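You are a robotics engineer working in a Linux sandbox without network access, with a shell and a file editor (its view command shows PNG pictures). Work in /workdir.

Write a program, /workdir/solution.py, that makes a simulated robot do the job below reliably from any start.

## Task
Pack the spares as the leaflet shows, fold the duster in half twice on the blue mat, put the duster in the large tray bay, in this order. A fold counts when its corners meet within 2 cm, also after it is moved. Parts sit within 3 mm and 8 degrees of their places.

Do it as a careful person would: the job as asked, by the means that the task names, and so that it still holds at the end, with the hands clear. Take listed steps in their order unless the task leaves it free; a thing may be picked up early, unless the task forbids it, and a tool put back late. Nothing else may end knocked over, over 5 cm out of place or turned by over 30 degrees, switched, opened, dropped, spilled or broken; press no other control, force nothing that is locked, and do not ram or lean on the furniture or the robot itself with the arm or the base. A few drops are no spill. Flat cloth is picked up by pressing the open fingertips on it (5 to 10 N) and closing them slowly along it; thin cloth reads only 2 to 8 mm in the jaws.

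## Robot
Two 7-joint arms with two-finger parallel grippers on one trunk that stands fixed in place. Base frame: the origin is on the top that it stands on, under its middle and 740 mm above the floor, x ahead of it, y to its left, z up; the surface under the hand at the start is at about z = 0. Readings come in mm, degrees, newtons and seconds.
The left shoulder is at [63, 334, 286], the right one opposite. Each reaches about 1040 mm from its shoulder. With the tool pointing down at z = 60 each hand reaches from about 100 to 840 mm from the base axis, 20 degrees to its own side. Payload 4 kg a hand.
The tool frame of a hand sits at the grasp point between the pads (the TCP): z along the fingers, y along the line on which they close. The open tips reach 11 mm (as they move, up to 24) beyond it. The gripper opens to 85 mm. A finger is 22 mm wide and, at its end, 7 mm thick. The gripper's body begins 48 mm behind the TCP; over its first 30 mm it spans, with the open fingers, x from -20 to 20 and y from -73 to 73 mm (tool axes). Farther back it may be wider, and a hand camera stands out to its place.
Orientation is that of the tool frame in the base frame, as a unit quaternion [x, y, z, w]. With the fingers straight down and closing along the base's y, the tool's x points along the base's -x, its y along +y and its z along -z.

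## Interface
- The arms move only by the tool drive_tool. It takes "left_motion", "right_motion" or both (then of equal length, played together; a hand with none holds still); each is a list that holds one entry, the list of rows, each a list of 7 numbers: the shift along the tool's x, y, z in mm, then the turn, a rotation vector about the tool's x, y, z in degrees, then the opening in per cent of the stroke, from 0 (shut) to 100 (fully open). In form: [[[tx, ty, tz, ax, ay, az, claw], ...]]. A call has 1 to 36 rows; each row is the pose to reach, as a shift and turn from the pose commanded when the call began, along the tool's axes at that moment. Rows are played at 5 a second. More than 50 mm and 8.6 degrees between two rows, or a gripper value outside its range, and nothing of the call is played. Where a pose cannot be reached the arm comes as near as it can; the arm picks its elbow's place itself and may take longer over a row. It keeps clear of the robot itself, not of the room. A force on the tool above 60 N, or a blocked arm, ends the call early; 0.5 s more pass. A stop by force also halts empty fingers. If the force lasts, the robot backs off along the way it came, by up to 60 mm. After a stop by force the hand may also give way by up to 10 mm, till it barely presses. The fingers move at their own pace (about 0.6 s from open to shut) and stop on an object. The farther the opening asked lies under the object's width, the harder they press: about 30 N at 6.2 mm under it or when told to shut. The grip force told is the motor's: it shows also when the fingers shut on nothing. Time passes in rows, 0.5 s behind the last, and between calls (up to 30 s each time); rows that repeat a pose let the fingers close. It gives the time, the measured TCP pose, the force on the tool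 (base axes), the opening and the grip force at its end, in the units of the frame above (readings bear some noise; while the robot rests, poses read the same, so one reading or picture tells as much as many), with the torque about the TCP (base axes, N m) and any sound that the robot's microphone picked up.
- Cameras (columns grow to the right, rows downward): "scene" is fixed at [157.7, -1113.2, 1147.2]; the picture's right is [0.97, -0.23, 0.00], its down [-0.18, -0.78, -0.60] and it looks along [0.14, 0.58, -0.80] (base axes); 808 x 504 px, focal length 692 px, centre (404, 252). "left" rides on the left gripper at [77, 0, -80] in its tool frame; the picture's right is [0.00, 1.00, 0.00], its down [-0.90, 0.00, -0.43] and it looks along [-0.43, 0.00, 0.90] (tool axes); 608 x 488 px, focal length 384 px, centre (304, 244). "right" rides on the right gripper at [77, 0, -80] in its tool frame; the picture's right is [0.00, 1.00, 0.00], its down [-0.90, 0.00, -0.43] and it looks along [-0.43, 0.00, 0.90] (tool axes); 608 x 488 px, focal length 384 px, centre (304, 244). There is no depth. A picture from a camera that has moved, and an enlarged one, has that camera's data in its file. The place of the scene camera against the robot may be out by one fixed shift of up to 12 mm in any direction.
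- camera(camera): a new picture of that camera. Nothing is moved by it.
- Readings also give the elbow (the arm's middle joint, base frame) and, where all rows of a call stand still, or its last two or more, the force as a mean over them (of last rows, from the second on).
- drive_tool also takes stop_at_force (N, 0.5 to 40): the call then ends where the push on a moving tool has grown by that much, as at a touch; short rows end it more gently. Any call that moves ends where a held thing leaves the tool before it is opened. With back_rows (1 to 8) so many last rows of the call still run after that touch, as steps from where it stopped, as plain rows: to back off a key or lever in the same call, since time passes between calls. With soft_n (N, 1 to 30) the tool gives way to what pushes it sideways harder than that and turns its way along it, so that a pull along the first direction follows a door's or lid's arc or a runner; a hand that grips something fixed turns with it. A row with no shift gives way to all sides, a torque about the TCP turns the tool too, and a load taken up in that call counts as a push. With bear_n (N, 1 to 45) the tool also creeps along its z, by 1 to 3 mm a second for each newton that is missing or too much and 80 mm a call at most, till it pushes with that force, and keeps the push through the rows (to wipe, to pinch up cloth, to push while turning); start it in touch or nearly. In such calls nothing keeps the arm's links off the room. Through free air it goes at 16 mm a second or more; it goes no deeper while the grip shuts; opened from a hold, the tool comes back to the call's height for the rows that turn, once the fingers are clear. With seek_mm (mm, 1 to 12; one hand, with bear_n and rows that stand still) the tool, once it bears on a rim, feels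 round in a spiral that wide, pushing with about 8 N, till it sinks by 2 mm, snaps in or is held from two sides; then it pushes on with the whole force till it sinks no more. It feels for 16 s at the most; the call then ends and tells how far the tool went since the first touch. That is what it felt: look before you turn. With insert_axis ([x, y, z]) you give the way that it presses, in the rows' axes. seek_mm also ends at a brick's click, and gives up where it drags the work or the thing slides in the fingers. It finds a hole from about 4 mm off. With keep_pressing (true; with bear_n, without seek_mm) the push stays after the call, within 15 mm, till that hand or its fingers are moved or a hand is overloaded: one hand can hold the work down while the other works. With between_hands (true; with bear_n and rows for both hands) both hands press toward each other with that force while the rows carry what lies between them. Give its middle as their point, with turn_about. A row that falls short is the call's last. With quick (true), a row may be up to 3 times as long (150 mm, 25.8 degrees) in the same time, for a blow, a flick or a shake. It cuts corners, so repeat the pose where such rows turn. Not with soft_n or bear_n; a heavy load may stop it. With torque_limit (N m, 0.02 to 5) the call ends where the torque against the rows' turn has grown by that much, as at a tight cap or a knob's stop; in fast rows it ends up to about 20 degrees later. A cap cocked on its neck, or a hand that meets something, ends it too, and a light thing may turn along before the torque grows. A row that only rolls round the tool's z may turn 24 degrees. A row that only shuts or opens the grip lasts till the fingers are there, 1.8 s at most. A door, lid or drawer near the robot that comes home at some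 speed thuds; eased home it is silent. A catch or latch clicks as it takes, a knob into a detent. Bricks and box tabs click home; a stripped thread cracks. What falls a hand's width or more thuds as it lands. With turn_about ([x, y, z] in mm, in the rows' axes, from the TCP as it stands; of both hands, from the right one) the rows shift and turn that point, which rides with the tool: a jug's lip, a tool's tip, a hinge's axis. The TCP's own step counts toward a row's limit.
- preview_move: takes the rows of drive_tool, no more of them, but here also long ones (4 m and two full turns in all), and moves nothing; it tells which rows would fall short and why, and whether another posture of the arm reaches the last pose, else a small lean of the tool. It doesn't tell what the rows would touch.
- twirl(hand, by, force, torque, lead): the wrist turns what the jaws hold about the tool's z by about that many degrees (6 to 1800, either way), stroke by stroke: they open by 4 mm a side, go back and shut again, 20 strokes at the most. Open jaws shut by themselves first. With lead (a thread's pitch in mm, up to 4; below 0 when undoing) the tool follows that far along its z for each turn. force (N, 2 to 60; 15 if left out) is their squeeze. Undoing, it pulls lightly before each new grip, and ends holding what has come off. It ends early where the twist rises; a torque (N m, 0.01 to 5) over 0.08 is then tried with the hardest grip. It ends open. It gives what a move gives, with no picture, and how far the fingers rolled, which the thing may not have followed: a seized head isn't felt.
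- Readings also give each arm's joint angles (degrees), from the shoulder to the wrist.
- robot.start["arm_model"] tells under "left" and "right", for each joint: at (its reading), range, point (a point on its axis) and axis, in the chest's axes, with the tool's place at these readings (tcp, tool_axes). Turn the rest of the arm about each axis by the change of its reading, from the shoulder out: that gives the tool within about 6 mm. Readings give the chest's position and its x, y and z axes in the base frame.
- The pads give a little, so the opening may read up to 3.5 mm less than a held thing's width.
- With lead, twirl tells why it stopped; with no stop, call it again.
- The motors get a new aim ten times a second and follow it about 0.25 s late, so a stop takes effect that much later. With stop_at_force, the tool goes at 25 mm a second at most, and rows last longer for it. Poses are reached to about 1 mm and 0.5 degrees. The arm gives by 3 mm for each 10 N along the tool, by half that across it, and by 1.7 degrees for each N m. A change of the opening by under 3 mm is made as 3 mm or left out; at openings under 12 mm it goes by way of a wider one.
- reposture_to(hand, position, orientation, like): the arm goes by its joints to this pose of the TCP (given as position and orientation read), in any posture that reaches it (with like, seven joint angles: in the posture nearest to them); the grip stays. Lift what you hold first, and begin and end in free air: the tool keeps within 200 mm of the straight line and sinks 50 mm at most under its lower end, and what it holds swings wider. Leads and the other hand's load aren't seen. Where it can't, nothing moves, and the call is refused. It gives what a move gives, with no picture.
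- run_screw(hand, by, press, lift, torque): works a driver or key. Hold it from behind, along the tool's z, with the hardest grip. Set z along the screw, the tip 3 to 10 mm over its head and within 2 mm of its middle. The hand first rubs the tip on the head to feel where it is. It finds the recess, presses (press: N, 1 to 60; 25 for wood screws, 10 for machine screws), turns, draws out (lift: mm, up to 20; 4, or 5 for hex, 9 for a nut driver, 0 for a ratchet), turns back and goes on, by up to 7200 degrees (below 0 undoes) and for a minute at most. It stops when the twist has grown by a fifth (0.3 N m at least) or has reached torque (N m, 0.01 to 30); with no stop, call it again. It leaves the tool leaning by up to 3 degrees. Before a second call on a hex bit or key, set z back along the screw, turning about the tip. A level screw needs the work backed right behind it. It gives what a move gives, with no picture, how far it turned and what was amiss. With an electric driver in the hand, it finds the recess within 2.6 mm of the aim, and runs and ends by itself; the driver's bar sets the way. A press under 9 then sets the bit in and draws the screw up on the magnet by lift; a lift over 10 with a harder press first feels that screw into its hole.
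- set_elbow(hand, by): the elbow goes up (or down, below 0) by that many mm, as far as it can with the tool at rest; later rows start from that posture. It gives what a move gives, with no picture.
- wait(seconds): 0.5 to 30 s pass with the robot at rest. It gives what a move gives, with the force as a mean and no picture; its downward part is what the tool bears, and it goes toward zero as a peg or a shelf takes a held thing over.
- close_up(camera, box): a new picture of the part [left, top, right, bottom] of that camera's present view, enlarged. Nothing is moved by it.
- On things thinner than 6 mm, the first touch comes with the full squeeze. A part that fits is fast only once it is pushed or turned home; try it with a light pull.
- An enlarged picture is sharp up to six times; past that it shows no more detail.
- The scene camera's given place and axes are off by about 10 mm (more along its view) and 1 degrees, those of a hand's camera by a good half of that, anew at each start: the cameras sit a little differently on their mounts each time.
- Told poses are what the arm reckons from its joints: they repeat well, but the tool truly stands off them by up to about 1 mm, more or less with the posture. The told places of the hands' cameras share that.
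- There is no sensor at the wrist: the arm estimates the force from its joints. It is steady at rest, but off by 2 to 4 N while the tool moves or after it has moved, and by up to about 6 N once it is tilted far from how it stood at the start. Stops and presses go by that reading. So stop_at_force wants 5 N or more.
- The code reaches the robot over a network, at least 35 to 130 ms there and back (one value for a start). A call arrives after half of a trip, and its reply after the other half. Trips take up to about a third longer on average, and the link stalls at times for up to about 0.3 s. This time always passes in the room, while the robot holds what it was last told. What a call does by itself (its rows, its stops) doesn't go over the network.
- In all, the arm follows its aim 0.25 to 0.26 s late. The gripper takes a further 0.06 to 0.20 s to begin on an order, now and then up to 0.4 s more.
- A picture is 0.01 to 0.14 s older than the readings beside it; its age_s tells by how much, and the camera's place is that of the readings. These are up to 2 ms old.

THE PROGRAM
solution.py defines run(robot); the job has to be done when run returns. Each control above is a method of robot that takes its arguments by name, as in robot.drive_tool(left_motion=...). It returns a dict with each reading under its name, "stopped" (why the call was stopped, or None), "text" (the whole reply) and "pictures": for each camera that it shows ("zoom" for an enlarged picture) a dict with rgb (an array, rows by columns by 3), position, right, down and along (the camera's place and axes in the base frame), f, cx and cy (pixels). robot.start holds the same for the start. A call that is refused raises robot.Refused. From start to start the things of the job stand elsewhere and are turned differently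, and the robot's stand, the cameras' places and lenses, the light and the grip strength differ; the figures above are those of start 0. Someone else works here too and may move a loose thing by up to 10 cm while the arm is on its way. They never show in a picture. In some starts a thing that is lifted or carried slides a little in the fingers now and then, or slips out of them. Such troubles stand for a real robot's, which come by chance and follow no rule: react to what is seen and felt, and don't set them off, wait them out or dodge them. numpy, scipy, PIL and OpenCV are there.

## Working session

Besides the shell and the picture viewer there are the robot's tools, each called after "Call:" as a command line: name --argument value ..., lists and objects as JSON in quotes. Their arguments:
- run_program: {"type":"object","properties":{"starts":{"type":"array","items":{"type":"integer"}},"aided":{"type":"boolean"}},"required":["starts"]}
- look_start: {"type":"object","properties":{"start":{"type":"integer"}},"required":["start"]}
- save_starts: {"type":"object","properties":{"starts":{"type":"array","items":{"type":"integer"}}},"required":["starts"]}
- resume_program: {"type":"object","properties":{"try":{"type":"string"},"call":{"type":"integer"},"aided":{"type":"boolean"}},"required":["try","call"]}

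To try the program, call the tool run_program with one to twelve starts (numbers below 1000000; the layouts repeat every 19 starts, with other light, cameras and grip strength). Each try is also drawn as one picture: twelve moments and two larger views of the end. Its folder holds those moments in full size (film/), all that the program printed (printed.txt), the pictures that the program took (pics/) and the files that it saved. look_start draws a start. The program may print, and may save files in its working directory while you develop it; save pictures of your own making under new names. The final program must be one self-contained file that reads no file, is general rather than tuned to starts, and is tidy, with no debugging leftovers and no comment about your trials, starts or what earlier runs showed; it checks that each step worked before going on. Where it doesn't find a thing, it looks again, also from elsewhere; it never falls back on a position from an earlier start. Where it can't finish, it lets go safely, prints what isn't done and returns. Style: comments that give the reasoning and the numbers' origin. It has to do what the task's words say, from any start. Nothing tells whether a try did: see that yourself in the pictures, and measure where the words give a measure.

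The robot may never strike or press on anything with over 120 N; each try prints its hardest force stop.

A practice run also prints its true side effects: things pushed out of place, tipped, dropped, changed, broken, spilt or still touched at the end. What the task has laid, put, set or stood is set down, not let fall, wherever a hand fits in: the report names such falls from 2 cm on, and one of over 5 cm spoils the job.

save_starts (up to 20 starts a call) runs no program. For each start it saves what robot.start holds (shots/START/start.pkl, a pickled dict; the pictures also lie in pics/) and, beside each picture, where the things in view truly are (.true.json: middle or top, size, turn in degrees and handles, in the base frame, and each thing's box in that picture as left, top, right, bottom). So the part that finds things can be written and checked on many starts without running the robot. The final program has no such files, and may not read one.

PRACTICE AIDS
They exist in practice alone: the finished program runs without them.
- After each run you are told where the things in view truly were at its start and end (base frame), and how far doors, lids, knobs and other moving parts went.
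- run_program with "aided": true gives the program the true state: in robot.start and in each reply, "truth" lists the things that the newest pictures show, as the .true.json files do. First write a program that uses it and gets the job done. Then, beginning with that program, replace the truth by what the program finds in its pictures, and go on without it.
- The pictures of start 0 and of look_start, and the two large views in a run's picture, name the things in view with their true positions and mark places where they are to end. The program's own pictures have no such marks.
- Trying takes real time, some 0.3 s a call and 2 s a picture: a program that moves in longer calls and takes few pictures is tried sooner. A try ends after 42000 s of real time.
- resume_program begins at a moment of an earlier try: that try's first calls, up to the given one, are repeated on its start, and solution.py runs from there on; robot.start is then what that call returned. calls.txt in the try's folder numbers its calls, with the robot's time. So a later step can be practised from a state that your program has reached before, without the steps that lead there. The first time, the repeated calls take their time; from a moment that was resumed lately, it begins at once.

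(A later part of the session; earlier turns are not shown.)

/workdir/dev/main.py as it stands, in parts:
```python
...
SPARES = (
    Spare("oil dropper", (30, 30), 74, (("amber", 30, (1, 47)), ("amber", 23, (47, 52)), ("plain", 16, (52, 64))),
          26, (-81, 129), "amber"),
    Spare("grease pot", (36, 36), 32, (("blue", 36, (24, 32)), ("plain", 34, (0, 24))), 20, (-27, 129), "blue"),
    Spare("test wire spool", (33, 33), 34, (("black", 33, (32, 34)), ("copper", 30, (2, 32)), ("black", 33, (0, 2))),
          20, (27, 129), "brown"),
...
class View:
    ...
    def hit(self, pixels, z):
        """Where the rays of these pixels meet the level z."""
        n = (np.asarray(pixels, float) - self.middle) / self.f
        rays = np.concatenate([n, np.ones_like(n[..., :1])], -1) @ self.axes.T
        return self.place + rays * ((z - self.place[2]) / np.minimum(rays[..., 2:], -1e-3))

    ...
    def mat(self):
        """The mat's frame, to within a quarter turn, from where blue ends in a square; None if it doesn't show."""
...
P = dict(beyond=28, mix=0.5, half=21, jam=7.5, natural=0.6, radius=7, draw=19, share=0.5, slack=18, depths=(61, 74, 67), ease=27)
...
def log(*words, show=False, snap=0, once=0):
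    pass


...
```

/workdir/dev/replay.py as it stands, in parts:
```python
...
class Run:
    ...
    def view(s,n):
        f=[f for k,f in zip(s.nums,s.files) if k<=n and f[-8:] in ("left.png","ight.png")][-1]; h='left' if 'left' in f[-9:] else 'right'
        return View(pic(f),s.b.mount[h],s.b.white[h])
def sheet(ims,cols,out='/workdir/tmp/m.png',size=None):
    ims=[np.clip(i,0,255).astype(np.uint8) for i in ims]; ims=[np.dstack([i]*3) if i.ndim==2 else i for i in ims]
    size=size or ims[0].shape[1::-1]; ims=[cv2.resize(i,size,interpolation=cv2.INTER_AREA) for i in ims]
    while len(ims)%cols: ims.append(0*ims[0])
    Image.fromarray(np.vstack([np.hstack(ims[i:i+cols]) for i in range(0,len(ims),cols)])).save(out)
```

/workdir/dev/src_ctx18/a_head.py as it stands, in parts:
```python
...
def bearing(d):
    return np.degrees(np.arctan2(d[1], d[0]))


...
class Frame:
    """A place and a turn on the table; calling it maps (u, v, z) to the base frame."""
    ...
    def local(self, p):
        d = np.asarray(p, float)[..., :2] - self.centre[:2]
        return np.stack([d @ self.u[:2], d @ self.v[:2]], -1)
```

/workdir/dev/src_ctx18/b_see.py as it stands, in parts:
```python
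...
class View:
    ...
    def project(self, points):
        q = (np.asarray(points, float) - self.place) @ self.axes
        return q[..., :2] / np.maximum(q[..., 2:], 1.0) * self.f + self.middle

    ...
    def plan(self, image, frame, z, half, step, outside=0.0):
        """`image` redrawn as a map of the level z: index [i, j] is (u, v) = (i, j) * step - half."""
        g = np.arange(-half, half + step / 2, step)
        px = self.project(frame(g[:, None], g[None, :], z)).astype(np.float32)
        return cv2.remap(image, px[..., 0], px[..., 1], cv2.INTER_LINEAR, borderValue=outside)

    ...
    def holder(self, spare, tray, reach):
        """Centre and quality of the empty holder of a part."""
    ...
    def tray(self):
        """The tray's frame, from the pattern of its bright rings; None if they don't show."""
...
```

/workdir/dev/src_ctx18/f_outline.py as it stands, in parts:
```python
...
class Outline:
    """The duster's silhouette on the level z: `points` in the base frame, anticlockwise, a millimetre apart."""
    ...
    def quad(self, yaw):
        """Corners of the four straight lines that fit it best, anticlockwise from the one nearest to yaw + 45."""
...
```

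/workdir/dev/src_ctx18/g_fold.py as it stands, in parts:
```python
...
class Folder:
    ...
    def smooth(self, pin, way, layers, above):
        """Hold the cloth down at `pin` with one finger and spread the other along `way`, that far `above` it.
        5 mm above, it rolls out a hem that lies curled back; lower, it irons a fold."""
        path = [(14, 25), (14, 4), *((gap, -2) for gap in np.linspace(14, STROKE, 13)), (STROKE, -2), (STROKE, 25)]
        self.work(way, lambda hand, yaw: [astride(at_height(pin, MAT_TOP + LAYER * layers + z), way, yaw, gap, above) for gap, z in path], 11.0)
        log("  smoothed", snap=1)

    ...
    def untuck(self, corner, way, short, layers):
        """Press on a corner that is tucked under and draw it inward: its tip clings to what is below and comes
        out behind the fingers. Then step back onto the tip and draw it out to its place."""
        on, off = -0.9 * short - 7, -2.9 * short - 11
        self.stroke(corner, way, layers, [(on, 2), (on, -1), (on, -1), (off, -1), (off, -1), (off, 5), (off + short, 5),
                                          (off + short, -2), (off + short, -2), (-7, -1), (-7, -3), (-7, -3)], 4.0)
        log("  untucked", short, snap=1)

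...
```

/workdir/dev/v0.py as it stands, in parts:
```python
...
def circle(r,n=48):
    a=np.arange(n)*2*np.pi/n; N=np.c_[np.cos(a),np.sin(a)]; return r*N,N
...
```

```bash
cd /workdir && cat dev/halves.py dev/opens.py; head -3 runs/191_start58/joints.txt
```

```text
"""plan views of the measure pictures with true corners: halves.py glob [cols] [regex]"""
import sys; sys.path.insert(0,'/workdir/dev')
from replay import *
ims=[]
for d in sorted(glob.glob('/workdir/runs/'+sys.argv[1])):
    R=Run(os.path.basename(d)); mat=R.b.mat; last=None
    off=0
    for l in open(R.dir+'/log.txt'):
        if ' measure ' in l:
            n=int(l[1:l.index(']')]); C=np.array([[float(x) for x in m] for m in re.findall(r'(-?\d+),(-?\d+),(-?\d+)',l)])
            if len(C)<4 or np.ptp(C[:,0])<150 or last is not None and abs(C-last).max()<6: continue
            last=C
            v=R.view(n); F=Frame(mat(10,115),mat.yaw-90); im=np.ascontiguousarray(v.plan(v.rgb,F,8,170,1)[77:266].astype(np.uint8))
            for c,col in zip(C,((0,255,0),(0,255,255),(0,255,255),(0,255,0))):
                p=v.hit(v.project(mat(*c)),8); a,b=(F.local(p)+170); cv2.circle(im,(int(b),int(a-77)),3,col,1)
            cv2.putText(im,f'{d[-2:]}:{n}',(3,12),0,.45,(255,255,255)); ims.append(im)
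sheet(ims,4)
"""first look after each lay-out that left it open"""
import sys; sys.path.insert(0,'/workdir/dev')
from replay import *
ims=[]
for d in sorted(glob.glob('/workdir/runs/'+sys.argv[1])):
    R=Run(os.path.basename(d)); mat=R.b.mat; st=None; was=0
    for l in open(d+'/log.txt'):
        if l[0]!='[': continue
        n=int(l[1:l.index(']')])
        if 'pinched' in l: w=re.findall(r', ([\d.]+)\)',l)
        if ' held ' in l: st=n
        if ' truth ' in l: C=np.array([[float(x) for x in m] for m in re.findall(r'(-?\d+),(-?\d+),(-?\d+)',l)])
        if 'flat?' in l:
            a=float(l.split()[2])
            if st and a>.87:
                J=[x.split() for x in open(d+'/joints.txt') if int(x.split()[0])<=st][-1]; far=mat.local(np.array(J[1:4],float))[1]>60
                v=R.view(n); o=Outline(v,5); F=Frame(o.middle,mat.yaw-90); im=np.ascontiguousarray(v.plan(v.rgb,F,5,153,1.7).astype(np.uint8))
                for c in C:
                    p=v.hit(v.project(mat(*c)),5); y,x=(F.local(p)+153)/1.7; cv2.circle(im,(int(x),int(y)),2,(0,255,0) if c[2]<5.5 else (255,255,255),-1)
                L=lengths(o.quad(mat.yaw))
                for i,t in enumerate((f'{d[-2:]}:{n} {"F" if far else "N"} {was:.1f}',' '.join(w),f'{L[1]:.0f} {L[3]:.0f}')): cv2.putText(im,t,(40,70+16*i),0,.42,(255,255,255))
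                ims.append(im)
            st=None; was=a
sheet(ims[:40],8)
1 371 -55 264 : 46 28 -9 78 4 74 126 | 418 -467 266 : 18 16 50 101 -13 69 -144
2 219 110 330 : 55 -5 1 107 0 78 -9 | 418 -467 266 : 18 16 50 101 -13 69 -144
3 220 110 330 : 55 -5 1 107 0 78 -9 | 400 -430 330 : 8 6 28 96 -3 78 -24
```

```bash
cd /workdir && cat > dev/f1.py <<'EOF'
"""open state (with pinch places) and the half fold that came of it"""
import sys; sys.path.insert(0,'/workdir/dev')
from replay import *
ims=[]
def cs(l): return np.array([[float(x) for x in m] for m in re.findall(r'(-?\d+),(-?\d+),(-?\d+)',l)])
for d in [d for g in sys.argv[1].split(',') for d in sorted(glob.glob('/workdir/runs/'+g))]:
    R=Run(os.path.basename(d)); mat=R.b.mat; st=None
    J={int(x.split()[0]):x.split() for x in open(d+'/joints.txt')} if os.path.exists(d+'/joints.txt') else {}
    for l in open(d+'/log.txt'):
        if l[0]!='[': continue
        n=int(l[1:l.index(']')])
        if ' FLAT ' in l: st=n; C0=cs(l); pin=None
        if st and 'pinched' in l and n in J: j=J[n]; pin=[mat.local(np.array(j[k:k+3],float)) for k in (1,13)]; w=re.findall(r', ([\d.]+)\)',l)
        if st and ' measure ' in l and pin:
            C=cs(l)
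            v=R.view(st); o=Outline(v,5); F=Frame(o.middle,mat.yaw-90); im=np.ascontiguousarray(v.plan(v.rgb,F,5,155,1.33).astype(np.uint8))
            for c in C0:
                p=v.hit(v.project(mat(*c)),5); y,x=(F.local(p)+155)/1.33; cv2.circle(im,(int(x),int(y)),2,(0,255,0) if c[2]<5.5 else (255,255,255),-1)
            for p in pin: y,x=(F.local(mat(*p))+155)/1.33; cv2.circle(im,(int(x),int(y)),3,(0,0,255),-1)
            v=R.view(n); o=Outline(v,5); F=Frame(o.middle,mat.yaw-90); im2=np.ascontiguousarray(v.plan(v.rgb,F,8,155,1.33)[50:185].astype(np.uint8))
            for c,col in zip(C,((0,255,0),(0,255,255),(0,255,255),(0,255,0))):
                p=v.hit(v.project(mat(*c)),8); a,b=(F.local(p)+155)/1.33; cv2.circle(im2,(int(b),int(a-50)),3,col,1)
            cv2.putText(im,f'{d[-11:-8]}/{d[-2:]}:{n}',(60,60),0,.45,(255,255,255)); ims.append(np.vstack([im,im2]))
            ml,mr=(C0[2]+C0[3])/2,(C0[0]+C0[1])/2
            off=[p[1]-np.interp(p[0],[ml[0],mr[0]],[ml[1],mr[1]]) for p in pin]
            print(os.path.basename(d),n,'off %4.1f %4.1f'%tuple(off),w,'rot %4.1f'%bearing(mr-ml),'sides %d %d'%(np.linalg.norm(C0[2]-C0[3]),np.linalg.norm(C0[0]-C0[1])),'T-B left',(C[2]-C[3])[:2],'right',(C[1]-C[0])[:2],'z',C0[:,2])
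            st=None
sheet(ims[:18],6)
EOF
python3 dev/f1.py '191_*,190_*' 2>&1 | cut -c1-170
```

```text
191_start58 412 off -1.1 -1.4 ['2.0', '7.2'] rot -0.4 sides 270 270 T-B left [10.  8.] right [  3. -10.] z [4. 3. 1. 4.]
191_start59 314 off -3.0 -11.9 ['5.6', '8.9'] rot -3.8 sides 270 264 T-B left [-17.  -2.] right [-19.  29.] z [ 6. 11.  6. 17.]
191_start59 572 off -3.2 -8.1 ['4.0', '2.0'] rot -0.3 sides 270 261 T-B left [2. 1.] right [5. 8.] z [23.  9. 15. 19.]
191_start60 405 off -0.6 -1.0 ['4.4', '4.4'] rot  0.5 sides 273 276 T-B left [3. 1.] right [0. 4.] z [8. 2. 1. 4.]
191_start62 339 off -2.4  2.0 ['2.0', '2.0'] rot -1.8 sides 273 269 T-B left [25.  5.] right [  8. -23.] z [ 4.  4.  6. 16.]
191_start62 413 off  4.3  7.1 ['7.5', '7.2'] rot -0.3 sides 272 270 T-B left [17. -3.] right [ 18. -24.] z [22.  8.  9. 11.]
191_start63 325 off  1.5  4.8 ['2.1', '2.1'] rot -0.1 sides 268 261 T-B left [-2. -4.] right [-8.  0.] z [ 7. 15. 15. 16.]
191_start63 656 off  7.5  1.0 ['2.1', '2.1'] rot -3.9 sides 270 259 T-B left [-11. -27.] right [-28.   9.] z [14. 19.  3.  4.]
191_start64 446 off -0.4 -3.0 ['4.9', '0.0'] rot -3.0 sides 264 274 T-B left [ 10. 230.] right [ 15. 272.] z [ 4. 12. 17.  7.]
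191_start64 517 off -2.9 -3.5 ['2.0', '2.0'] rot  0.2 sides 273 257 T-B left [3. 2.] right [ 5. 13.] z [ 8.  4. 14. 11.]
191_start65 472 off -12.6 -3.3 ['4.8', '3.9'] rot -2.1 sides 253 258 T-B left [15. 16.] right [ 12. -12.] z [ 4. 18.  4.  4.]
191_start65 598 off -2.4 -0.6 ['4.8', '2.0'] rot  3.0 sides 253 272 T-B left [5. 2.] right [-6.  4.] z [14. 12.  8.  4.]
191_start67 298 off -6.7  4.7 ['2.0', '2.0'] rot -2.3 sides 256 272 T-B left [14. -1.] right [ 12. -12.] z [16.  4.  4.  4.]
191_start67 591 off  0.7  7.2 ['6.8', '8.0'] rot  0.2 sides 268 268 T-B left [-35.  34.] right [  3. -16.] z [ 4. 15. 16. 16.]
190_start44 320 off -0.1 -4.4 ['2.0', '2.0'] rot  1.4 sides 269 258 T-B left [ 6. 16.] right [ 4. 11.] z [15.  2.  1.  4.]
190_start45 489 off -1.8  3.3 ['7.5', '7.5'] rot -1.5 sides 261 269 T-B left [-7. -6.] right [-9.  2.] z [ 4. 10.  7.  4.]
190_start46 490 off  0.3  2.2 ['4.9', '3.8'] rot -0.3 sides 273 274 T-B left [-10.  -6.] right [-9.  7.] z [5. 1. 1. 4.]
190_start47 308 off -3.8 -1.3 ['2.0', '2.0'] rot  2.9 sides 265 269 T-B left [1. 1.] right [-1.  1.] z [7. 1. 4. 4.]
190_start49 462 off -1.0 -9.4 ['4.4', '2.1'] rot  2.3 sides 268 256 T-B left [-3.  2.] right [-15.   8.] z [11.  4.  4.  4.]
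190_start50 377 off -4.2  1.2 ['3.1', '4.4'] rot -2.5 sides 268 276 T-B left [13.  5.] right [ 7. -8.] z [ 4. 10.  9.  4.]
190_start51 523 off  1.5 15.6 ['2.0', '4.8'] rot  9.9 sides 267 272 T-B left [14. -2.] right [  7. -22.] z [ 4.  4. 17.  4.]
190_start52 312 off -0.9 -2.8 ['1.9', '1.9'] rot  2.9 sides 272 275 T-B left [5. 5.] right [0. 2.] z [4. 3. 4. 4.]
190_start53 292 off  3.9  2.6 ['5.2', '4.8'] rot  1.3 sides 271 265 T-B left [14. -6.] right [12. -7.] z [4. 8. 4. 4.]
190_start55 340 off -4.7  4.3 ['2.8', '3.2'] rot -1.3 sides 257 261 T-B left [21. 32.] right [ 28. -15.] z [11.  4.  2. 22.]
```

View /workdir/tmp/m.png

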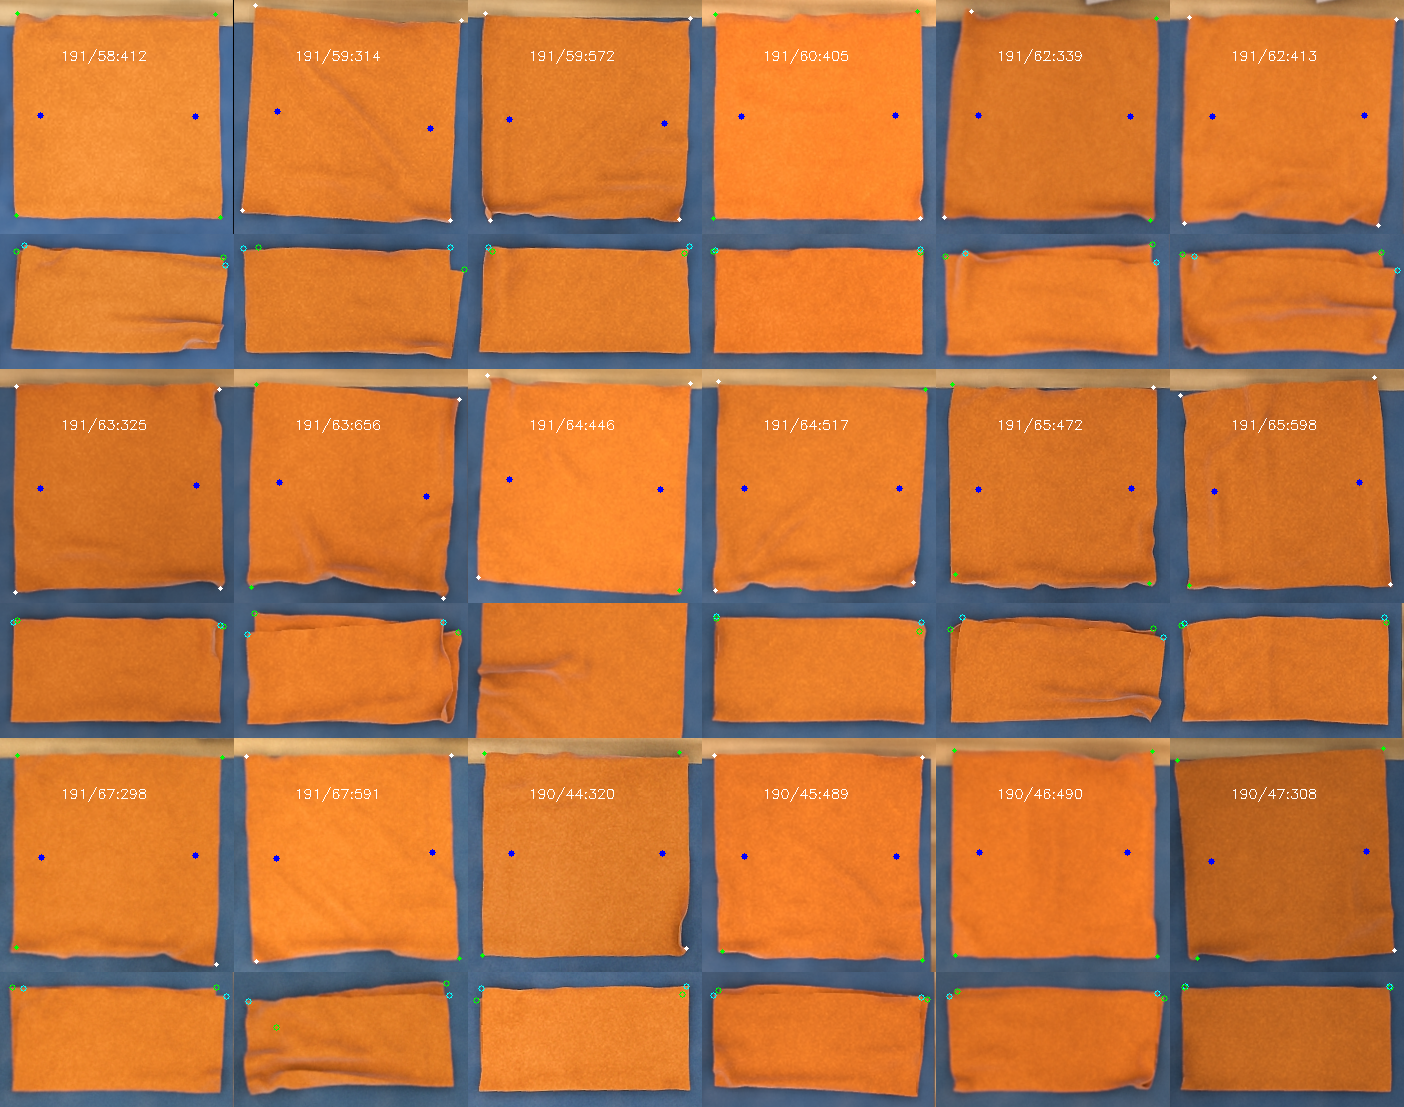

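```bash
cd /workdir && cat > dev/f2.py <<'EOF'
import sys; sys.path.insert(0,'/workdir/dev')
from replay import *
def cs(l): return np.array([[float(x) for x in m] for m in re.findall(r'(-?\d+),(-?\d+),(-?\d+)',l)])
out=[]
for d in [d for g in sys.argv[1].split(',') for d in sorted(glob.glob('/workdir/runs/'+g))]:
    R=Run(os.path.basename(d)); mat=R.b.mat; st=None; far=None
    J={int(x.split()[0]):x.split() for x in open(d+'/joints.txt')} if os.path.exists(d+'/joints.txt') else {}
    pos=lambda n:[np.r_[mat.local(np.array(J[n][k:k+3],float)),float(J[n][k+2])] for k in (1,13)]
    for l in open(d+'/log.txt'):
        if l[0]!='[': continue
        n=int(l[1:l.index(']')])
        if ' held ' in l and not st and n in J: far=pos(n)[0][1]>60
        if ' FLAT ' in l: st=n; C0=cs(l); pin=None
        if st and 'pinched' in l and n in J: pin=pos(n); w=re.findall(r', ([\d.]+)\)',l); above=pos(st+3); seq=[pos(k) for k in range(st+3,n+1)]
        if st and ' measure ' in l and pin:
            C=cs(l); v=R.view(st); o=Outline(v,5); q=o.quad(mat.yaw); Q=mat.local(q); P=mat.local(o.points)
            row=[]
            for p in above:
                fq=np.interp(p[0],Q[[1,0],0],Q[[1,0],1]); nq=np.interp(p[0],Q[[2,3],0],Q[[2,3],1])
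                col=P[abs(P[:,0]-p[0])<14,1]; fl=np.median(col[col>p[1]+100]); nl=np.median(col[col<p[1]-100])
                row+=[fq-p[1],p[1]-nq,fl-p[1],p[1]-nl]
            print(d[-11:-8],d[-2:],n,'F' if far else 'N','L quad %3.0f %3.0f loc %3.0f %3.0f | R quad %3.0f %3.0f loc %3.0f %3.0f'%tuple(row),'drift %4.1f %4.1f'%tuple(a[1]-b[1] for a,b in zip(pin,above)),' '.join(w),'T-B',(C[2]-C[3])[:2],(C[1]-C[0])[:2])
            st=None
EOF
python3 dev/f2.py '191_*,190_*,177_*' 2>&1 | cut -c1-170; sed -n '/^29[89] /,/^308 /p' runs/191_start59/joints.txt
```

```text
191 58 412 F L quad 132 136 loc 128 136 | R quad 133 136 loc 129 135 drift -1.4 -2.1 2.0 7.2 T-B [10.  8.] [  3. -10.]
191 59 314 N L quad 137 137 loc 136 137 | R quad 136 126 loc 141 119 drift -0.7 -0.7 5.6 8.9 T-B [-17.  -2.] [-19.  29.]
191 59 572 N L quad 137 125 loc 136 125 | R quad 135 127 loc 135 128 drift -1.4  0.0 4.0 2.0 T-B [2. 1.] [5. 8.]
191 60 405 F L quad 130 136 loc 133 136 | R quad 136 137 loc 136 136 drift -2.1  0.7 4.4 4.4 T-B [3. 1.] [0. 4.]
191 62 339 N L quad 139 136 loc 135 132 | R quad 137 128 loc 132 125 drift  0.7  1.4 2.0 2.0 T-B [25.  5.] [  8. -23.]
191 62 413 N L quad 136 129 loc 132 135 | R quad 136 138 loc 133 138 drift -0.7  2.8 7.5 7.2 T-B [17. -3.] [ 18. -24.]
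191 63 325 N L quad 136 136 loc 136 137 | R quad 136 129 loc 136 125 drift -2.8  0.0 2.1 2.1 T-B [-2. -4.] [-8.  0.]
191 63 656 N L quad 134 129 loc 132 130 | R quad 135 122 loc 134 123 drift  0.0  0.7 2.1 2.1 T-B [-11. -27.] [-28.   9.]
191 64 446 F L quad 130 136 loc 132 136 | R quad 140 140 loc 138 137 drift  0.7  0.7 4.9 0.0 T-B [ 10. 230.] [ 15. 272.]
191 64 517 N L quad 135 129 loc 135 130 | R quad 134 135 loc 133 128 drift -2.8 -0.7 2.0 2.0 T-B [3. 2.] [ 5. 13.]
191 65 472 N L quad 137 124 loc 138 120 | R quad 136 126 loc 136 122 drift  2.1  2.1 4.8 3.9 T-B [15. 16.] [ 12. -12.]
191 65 598 N L quad 135 128 loc 134 126 | R quad 138 136 loc 136 136 drift -0.7  0.0 4.8 2.0 T-B [5. 2.] [-6.  4.]
191 67 298 N L quad 135 129 loc 134 128 | R quad 135 133 loc 131 144 drift -2.8 -0.7 2.0 2.0 T-B [14. -1.] [ 12. -12.]
191 67 591 N L quad 135 128 loc 134 135 | R quad 134 125 loc 133 138 drift -1.4  2.1 6.8 8.0 T-B [-35.  34.] [  3. -16.]
190 44 320 F L quad 133 135 loc 133 134 | R quad 128 134 loc 129 133 drift -0.0  0.7 2.0 2.0 T-B [ 6. 16.] [ 4. 11.]
190 45 489 N L quad 136 133 loc 134 128 | R quad 137 136 loc 133 134 drift -1.4  0.0 7.5 7.5 T-B [-7. -6.] [-9.  2.]
190 46 490 F L quad 137 139 loc 134 138 | R quad 126 137 loc 131 138 drift -0.7  0.7 4.9 3.8 T-B [-10.  -6.] [-9.  7.]
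190 47 308 N L quad 136 132 loc 137 123 | R quad 139 137 loc 139 135 drift -0.7  1.4 2.0 2.0 T-B [1. 1.] [-1.  1.]
190 49 462 N L quad 135 133 loc 136 133 | R quad 135 127 loc 135 127 drift -0.7  0.0 4.4 2.1 T-B [-3.  2.] [-15.   8.]
190 50 377 N L quad 136 125 loc 137 125 | R quad 136 123 loc 136 138 drift -0.7  0.7 3.1 4.4 T-B [13.  5.] [ 7. -8.]
190 51 523 F L quad 141 141 loc 140 132 | R quad 126 140 loc 124 136 drift  1.4  0.0 2.0 4.8 T-B [14. -2.] [  7. -22.]
190 52 312 N L quad 135 135 loc 134 138 | R quad 140 137 loc 138 138 drift -2.1  0.0 1.9 1.9 T-B [5. 5.] [0. 2.]
190 53 292 N L quad 136 129 loc 134 130 | R quad 135 132 loc 134 131 drift -0.7  0.0 5.2 4.8 T-B [14. -6.] [12. -7.]
190 55 340 N L quad 135 129 loc 132 130 | R quad 135 136 loc 132 136 drift -2.1  0.7 2.8 3.2 T-B [21. 32.] [ 28. -15.]
177 28 116 F L quad 135 135 loc 135 132 | R quad 137 136 loc 136 135 drift  0.0 -1.4 1.9 4.9 T-B [15. -1.] [ 8. 11.]
177 29 113 N L quad 130 132 loc 130 135 | R quad 131 130 loc 137 131 drift -2.8  2.1 4.0 9.6 T-B [ 3. 22.] [-10.  12.]
177 30 143 F L quad 134 132 loc 127 133 | R quad 137 138 loc 137 135 drift  0.7  2.1 5.2 2.0 T-B [  7. -18.] [8. 1.]
177 31 97 N L quad 132 134 loc 131 133 | R quad 132 134 loc 130 135 drift -2.1  0.0 2.1 2.9 T-B [-17.   0.] [-15. -29.]
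177 31 326 F L quad 136 138 loc 135 137 | R quad 134 134 loc 134 131 drift -2.1  2.1 2.1 2.1 T-B [7. 0.] [4. 2.]
177 34 103 N L quad 131 129 loc 130 130 | R quad 137 135 loc 134 137 drift -0.7  2.1 3.6 2.8 T-B [  4. -34.] [ -8. -35.]
177 35 120 N L quad 137 139 loc 136 137 | R quad 136 136 loc 133 133 drift -0.0  2.1 2.0 2.0 T-B [ 4. -7.] [ -3. -14.]
177 36 116 N L quad 132 133 loc 127 133 | R quad 134 137 loc 133 140 drift  0.0  0.7 2.0 6.0 T-B [-23.  -2.] [-30. -40.]
177 36 211 N L quad 131 131 loc 128 131 | R quad 130 134 loc 129 134 drift -1.4  0.7 4.4 2.0 T-B [-19.  -5.] [-24. -25.]
177 38 102 N L quad 131 130 loc 132 130 | R quad 137 136 loc 137 136 drift  0.7 -0.0 1.9 1.9 T-B [ -2. -31.] [ 3. -7.]
177 41 228 F L quad 138 135 loc 130 134 | R quad 131 133 loc 139 133 drift  2.8  0.0 2.3 0.0 T-B [ -13. -241.] [  -2. -269.]
177 41 263 F L quad 136 136 loc 130 135 | R quad 133 138 loc 138 138 drift  0.7  0.0 4.4 2.1 T-B [-10.  -9.] [-11.  -9.]
177 43 276 F L quad 138 138 loc 138 137 | R quad 136 136 loc 128 135 drift -0.7 -0.7 2.2 5.0 T-B [22.  9.] [16. 19.]
299 171 -74 220 : 62 21 -17 98 7 62 -36 | 342 -245 220 : 17 4 0 119 0 56 -62
300 158 -103 111 : 66 33 -16 103 12 46 -37 | 287 -264 111 : 6 15 2 136 -15 35 -43
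301 158 -102 44 : 68 40 -14 106 15 36 -40 | 288 -264 45 : 3 28 -3 140 -21 19 -36
302 158 -103 26 : 68 42 -13 106 16 33 -40 | 288 -264 45 : 3 28 -3 140 -21 18 -36
303 158 -103 26 : 68 42 -13 106 16 33 -40 | 288 -264 45 : 3 28 -3 140 -21 18 -36
304 158 -103 26 : 68 42 -13 106 16 33 -40 | 289 -264 28 : 2 32 -5 140 -22 14 -35
305 158 -103 26 : 68 42 -13 106 16 33 -40 | 289 -264 28 : 2 32 -5 140 -23 14 -35
306 159 -104 28 : 68 42 -13 106 16 34 -40 | 287 -264 30 : 3 31 -4 140 -22 15 -35
307 175 -78 187 : 62 24 -17 101 8 56 -37 | 321 -224 188 : 24 6 3 125 -1 49 -66
308 250 -5 190 : 48 19 -16 108 6 54 -22 | 395 -151 190 : 29 17 1 109 -1 53 -72
```

```bash
cd /workdir && cat > dev/flats.py <<'EOF'
"""every look during spreading: flats.py run from to"""
import sys; sys.path.insert(0,'/workdir/dev')
from replay import *
ims=[]
for spec in sys.argv[1:]:
    name,a,b=spec.split(':'); R=Run(name); mat=R.b.mat; what=''; last=0
    for l in open(R.dir+'/log.txt'):
        if l[0]!='[': continue
        n=int(l[1:l.index(']')]); w=l.split()[1]
        if ' truth ' in l: C=np.array([[float(x) for x in m] for m in re.findall(r'(-?\d+),(-?\d+),(-?\d+)',l)])
        if w in('rolled','untucked','smoothed','pair','drag','tail','singly'): what+=w[:2]+' '
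        if 'flat?' in l and n!=last:
            last=n
            if int(a)<=n<=int(b):
                v=R.view(n); F=Frame(mat(20,70),mat.yaw-90); im=np.ascontiguousarray(v.plan(v.rgb,F,5,190,2.1).astype(np.uint8))
                for c in C:
                    p=v.hit(v.project(mat(*c)),5); y,x=(F.local(p)+190)/2.1; cv2.circle(im,(int(x),int(y)),2,(0,255,0) if c[2]<5.5 else (255,255,255),-1)
                cv2.putText(im,f'{name[-2:]}:{n} {what}',(2,176),0,.38,(255,255,255)); ims.append(im)
            what=''
sheet(ims[:48],8)
EOF
python3 dev/flats.py 191_start66:0:420 191_start58:499:720; grep -h pinched runs/191_*/log.txt | grep -o "[0-9.]*)" | tr -d ')' | sort -n | awk '{printf "%d ",$1}' | tr ' ' '\n' | uniq -c | tr '\n' ';'
```

```text
      9 0;     14 1;     77 2;     18 3;     33 4;     11 5;     14 6;      9 7;     10 8;      2 9;      1 10;
```

View /workdir/tmp/m.png

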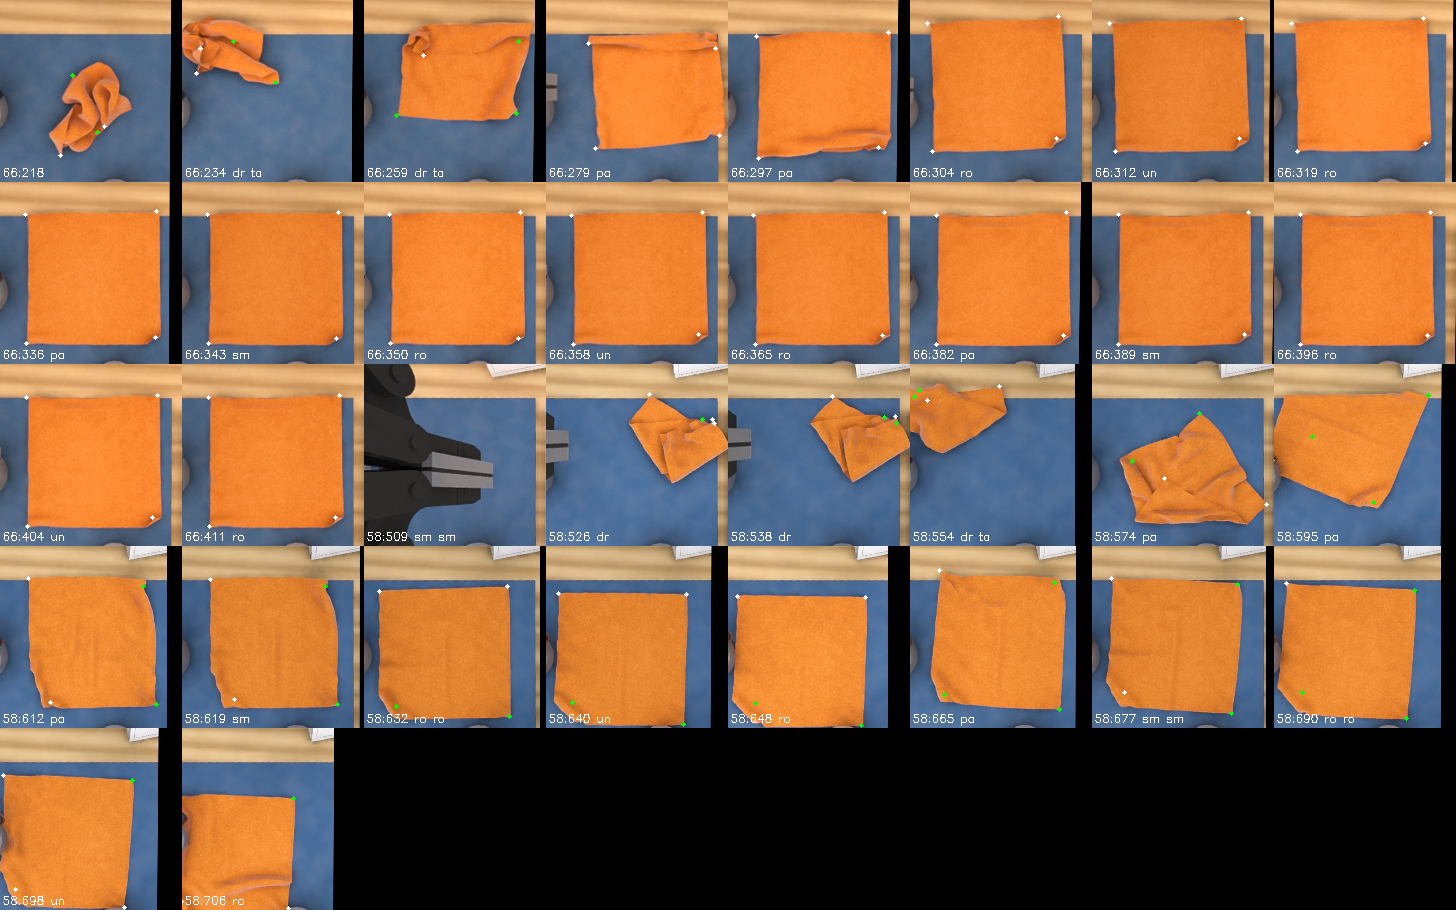

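```bash
cd /workdir && for s in 58 63 67; do echo == $s; awk '/REDO/{on++} on==1' runs/191_start$s/log.txt | sed 's/  */ /g' | cut -c1-130 | head -24; done
```

```text
== 58
[499] REDO 782
[503] truth 294,-17,14 310,-5,20 285,-6,8 286,-6,9 |28 0.26
[506] truth 294,-17,14 310,-5,20 285,-6,8 286,-6,9 |28 0.26
[509] truth 294,-17,14 310,-5,20 285,-6,8 286,-6,9 |28 0.26
[509] flat? 0.26 [143.3 134.9 137.5 139.3] [1.6 2.9 1.1 0.6] 2.91
[510] drag right [316.1 -33.9] 182.4
[515] pinched ('r', 32, 4.9)
[524] truth 159,143,5 177,142,26 49,193,18 183,134,11 |146 0.28
[526] truth 159,143,5 177,142,26 49,193,18 183,134,11 |146 0.28
[526] flat? 0.28 [ 67.1 173.7 183.9 203.5] [11.8 18.8 7.3 33.4] 15.76
[527] drag left [ 56.4 154.1] 144.68
[532] pinched ('l', 30, 0.9)
[536] truth 159,147,4 179,148,23 50,191,14 183,136,4 |144 0.27
[538] truth 159,147,4 179,148,23 50,191,14 183,136,4 |144 0.27
[538] flat? 0.27 [ 94.8 180.3 179.8 174.8] [ 7.4 27.4 4.4 30.5] 15.25
[539] drag left [159.7 111.6] 100.4
[544] pinched ('l', 34, 8.4)
[549] truth -158,190,6 -139,183,5 19,212,15 -136,181,6 |179 0.26
[549] tail [ 9.3 157. ] 170.3 0
[554] truth -160,191,5 -152,205,1 18,211,15 -134,184,6 |180 0.3
[554] flat? 0.3 [267.4 190.9 131.8 78.8] [ 5.6 60.9 2.8 10. ] 23.11
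[555] pair 1.91 0.67 0.55 0 0 [-183. 131.] [ 13.4 152.9] 114 171 0
[559] !! left hand out of reach, approached as far as the arm can: row 8 (row 8: the arm would meet the robot's body; short by 6.0
[560] !! left hand out of reach, approached as far as the arm can: row 2 (row 2: the arm would meet the robot's body; short by 4.0
== 63
[412] REDO 693
[415] truth 310,-11,25 299,-27,20 288,-15,16 288,-15,5 |30 0.26
[418] truth 310,-11,25 299,-27,20 288,-15,16 288,-15,5 |30 0.26
[421] truth 310,-11,25 299,-27,20 288,-15,16 288,-15,5 |30 0.26
[421] flat? 0.26 [136.8 137.3 133.1 138.5] [3.1 5. 1.1 0.8] 3.62
[422] drag right [ 394.6 -116.7] 179.76
[426] pinched ('r', 33, 1.3)
[432] truth -134,150,4 -173,100,4 -154,88,14 -48,129,4 |128 0.25
[432] flat? 0.25 [163.4 160.7 90.4 140.2] [ 0.6 27.4 4. 10.3] 18.11
[433] drag left [-124.8 90.5] 92.34
[438] pinched ('l', 30, 4.0)
[443] truth -1,199,18 -85,111,16 -160,168,15 -57,152,23 |162 0.18
[443] tail [-17. 179.7] 151.06 0
[448] truth -2,197,23 -84,108,7 -157,165,21 -59,149,19 |158 0.2
[448] flat? 0.19 [187. 90. 102.6 178.3] [38.9 12. 23.9 5.5] 35.46
[449] drag left [-44.3 185.5] 50.58
[454] pinched ('l', 30, 3.6)
[459] truth -125,208,10 27,129,19 9,27,4 29,144,17 |226 0.29
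[459] tail [-5.1 34.5] 110.1 16.5
[464] pinched ('r', 31, 2.1)
[466] taut 237.45 stop 3.89
[468] held 4 2.1
[474] truth -100,175,5 -26,15,4 160,155,23 13,61,6 |261 0.44
[474] flat? 0.45 [308.5 209.6 326.3 36. ] [36.9 5.7 14.4 65.5] 22.03
== 67
[365] REDO 562
[369] truth 290,-8,10 309,2,21 277,-8,10 297,-5,10 |34 0.26
[372] truth 290,-8,10 309,2,21 277,-8,10 297,-5,10 |34 0.26
[375] truth 290,-8,10 309,2,21 277,-8,10 297,-5,10 |34 0.26
[375] flat? 0.25 [142.9 144. 129.8 131.6] [0.2 9.9 4. 3. ] 8.22
[376] drag right [391.2 -29.8] 88.5
[381] pinched ('r', 33, 7.7)
[390] truth 67,53,9 150,88,10 7,124,4 55,74,14 |148 0.18
[390] flat? 0.17 [174.4 120.1 93.8 92.4] [18.9 25.1 8.4 1.2] 14.06
[391] drag left [ 45.6 134.7] 58.61
[396] pinched ('l', 32, 8.0)
[401] truth -103,201,77 -28,204,23 -170,182,35 -143,210,21 |144 0.17
[401] tail [-56. 164.9] 71.75 0
[406] truth -122,254,1 -24,205,11 -176,140,39 -144,237,1 |167 0.2
[406] flat? 0.2 [104.9 123.6 127.5 130. ] [ 9.6 5.9 3.3 12.3] 11.17
[407] drag left [-72.8 165.6] 209.2
[411] pinched ('l', 34, 6.5)
[416] truth -72,179,4 -28,195,31 56,127,11 45,87,4 |149 0.3
[416] tail [ 6.3 69.1] 106.44 4
[422] pinched ('r', 30, 3.6)
[424] taut 229.59 stop 2.33
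[426] held 2.4 1.5
[431] truth -73,68,4 6,198,3 142,144,4 56,15,4 |228 0.44
[431] flat? 0.45 [223.9 140.8 188.4 195.4] [21.8 1.5 10.9 0.1] 20.4
```

```bash
cd /workdir && python3 - <<'EOF'
import sys; sys.path.insert(0,'dev')
from replay import *
R=Run('191_start61'); R2=Run('191_start57'); R3=Run('191_start56'); R4=Run('191_start59')
sheet([R.view(43).rgb,R.view(46).rgb,R.view(58).rgb,R2.view(73).rgb,R3.view(74).rgb,R4.view(43).rgb],3,size=(456,366))
b=R.b; v=R.view(43)
for s in SPARES: print(s.name, v.project(b.tray(*s.seat,10)), v.holder(s,b.tray,8)[1])
EOF
grep -h "pinched\| held" runs/19[01]_*/log.txt | grep -oE " (0|1)\.[0-9]" | sort | uniq -c | tr '\n' ';'; sed -n '/^4[0-5] /p' runs/191_start61/joints.txt
```

```text
oil dropper [ 33.8 206.3] 0.5665555000305176
grease pot [-5.9 91.4] 0.0
test wire spool [-58.7 -61.2] 0.0
fuse pack [-132.2 -273.6] 0.0
spare sensor [  70.6 -275.4] 0.0
green nozzle [110.7 -63.5] 0.0
yellow nozzle [139.5  88.9] 0.6838728785514832
red nozzle [161.2 203.8] 0.7547403573989868
     11  0.0;      1  0.3;      1  0.5;      2  0.8;      1  0.9;      1  1.3;     28  1.5;      2  1.6;     23  1.7;      3  1.8;     12  1.9;40 220 110 330 : 66 -5 12 107 1 78 -10 | 598 -512 49 : -14 50 9 79 -9 52 -20
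41 220 110 330 : 66 -5 12 107 1 78 -10 | 598 -512 49 : -14 50 9 79 -9 52 -20
42 220 110 330 : 66 -5 12 107 1 78 -10 | 286 -336 113 : 6 10 10 141 -4 29 -39
44 220 110 330 : 66 -5 12 107 1 78 -10 | 286 -336 166 : 8 2 10 136 0 43 -44
45 220 110 330 : 66 -5 12 107 1 78 -10 | 389 -253 165 : 17 15 5 119 -1 46 -58
```

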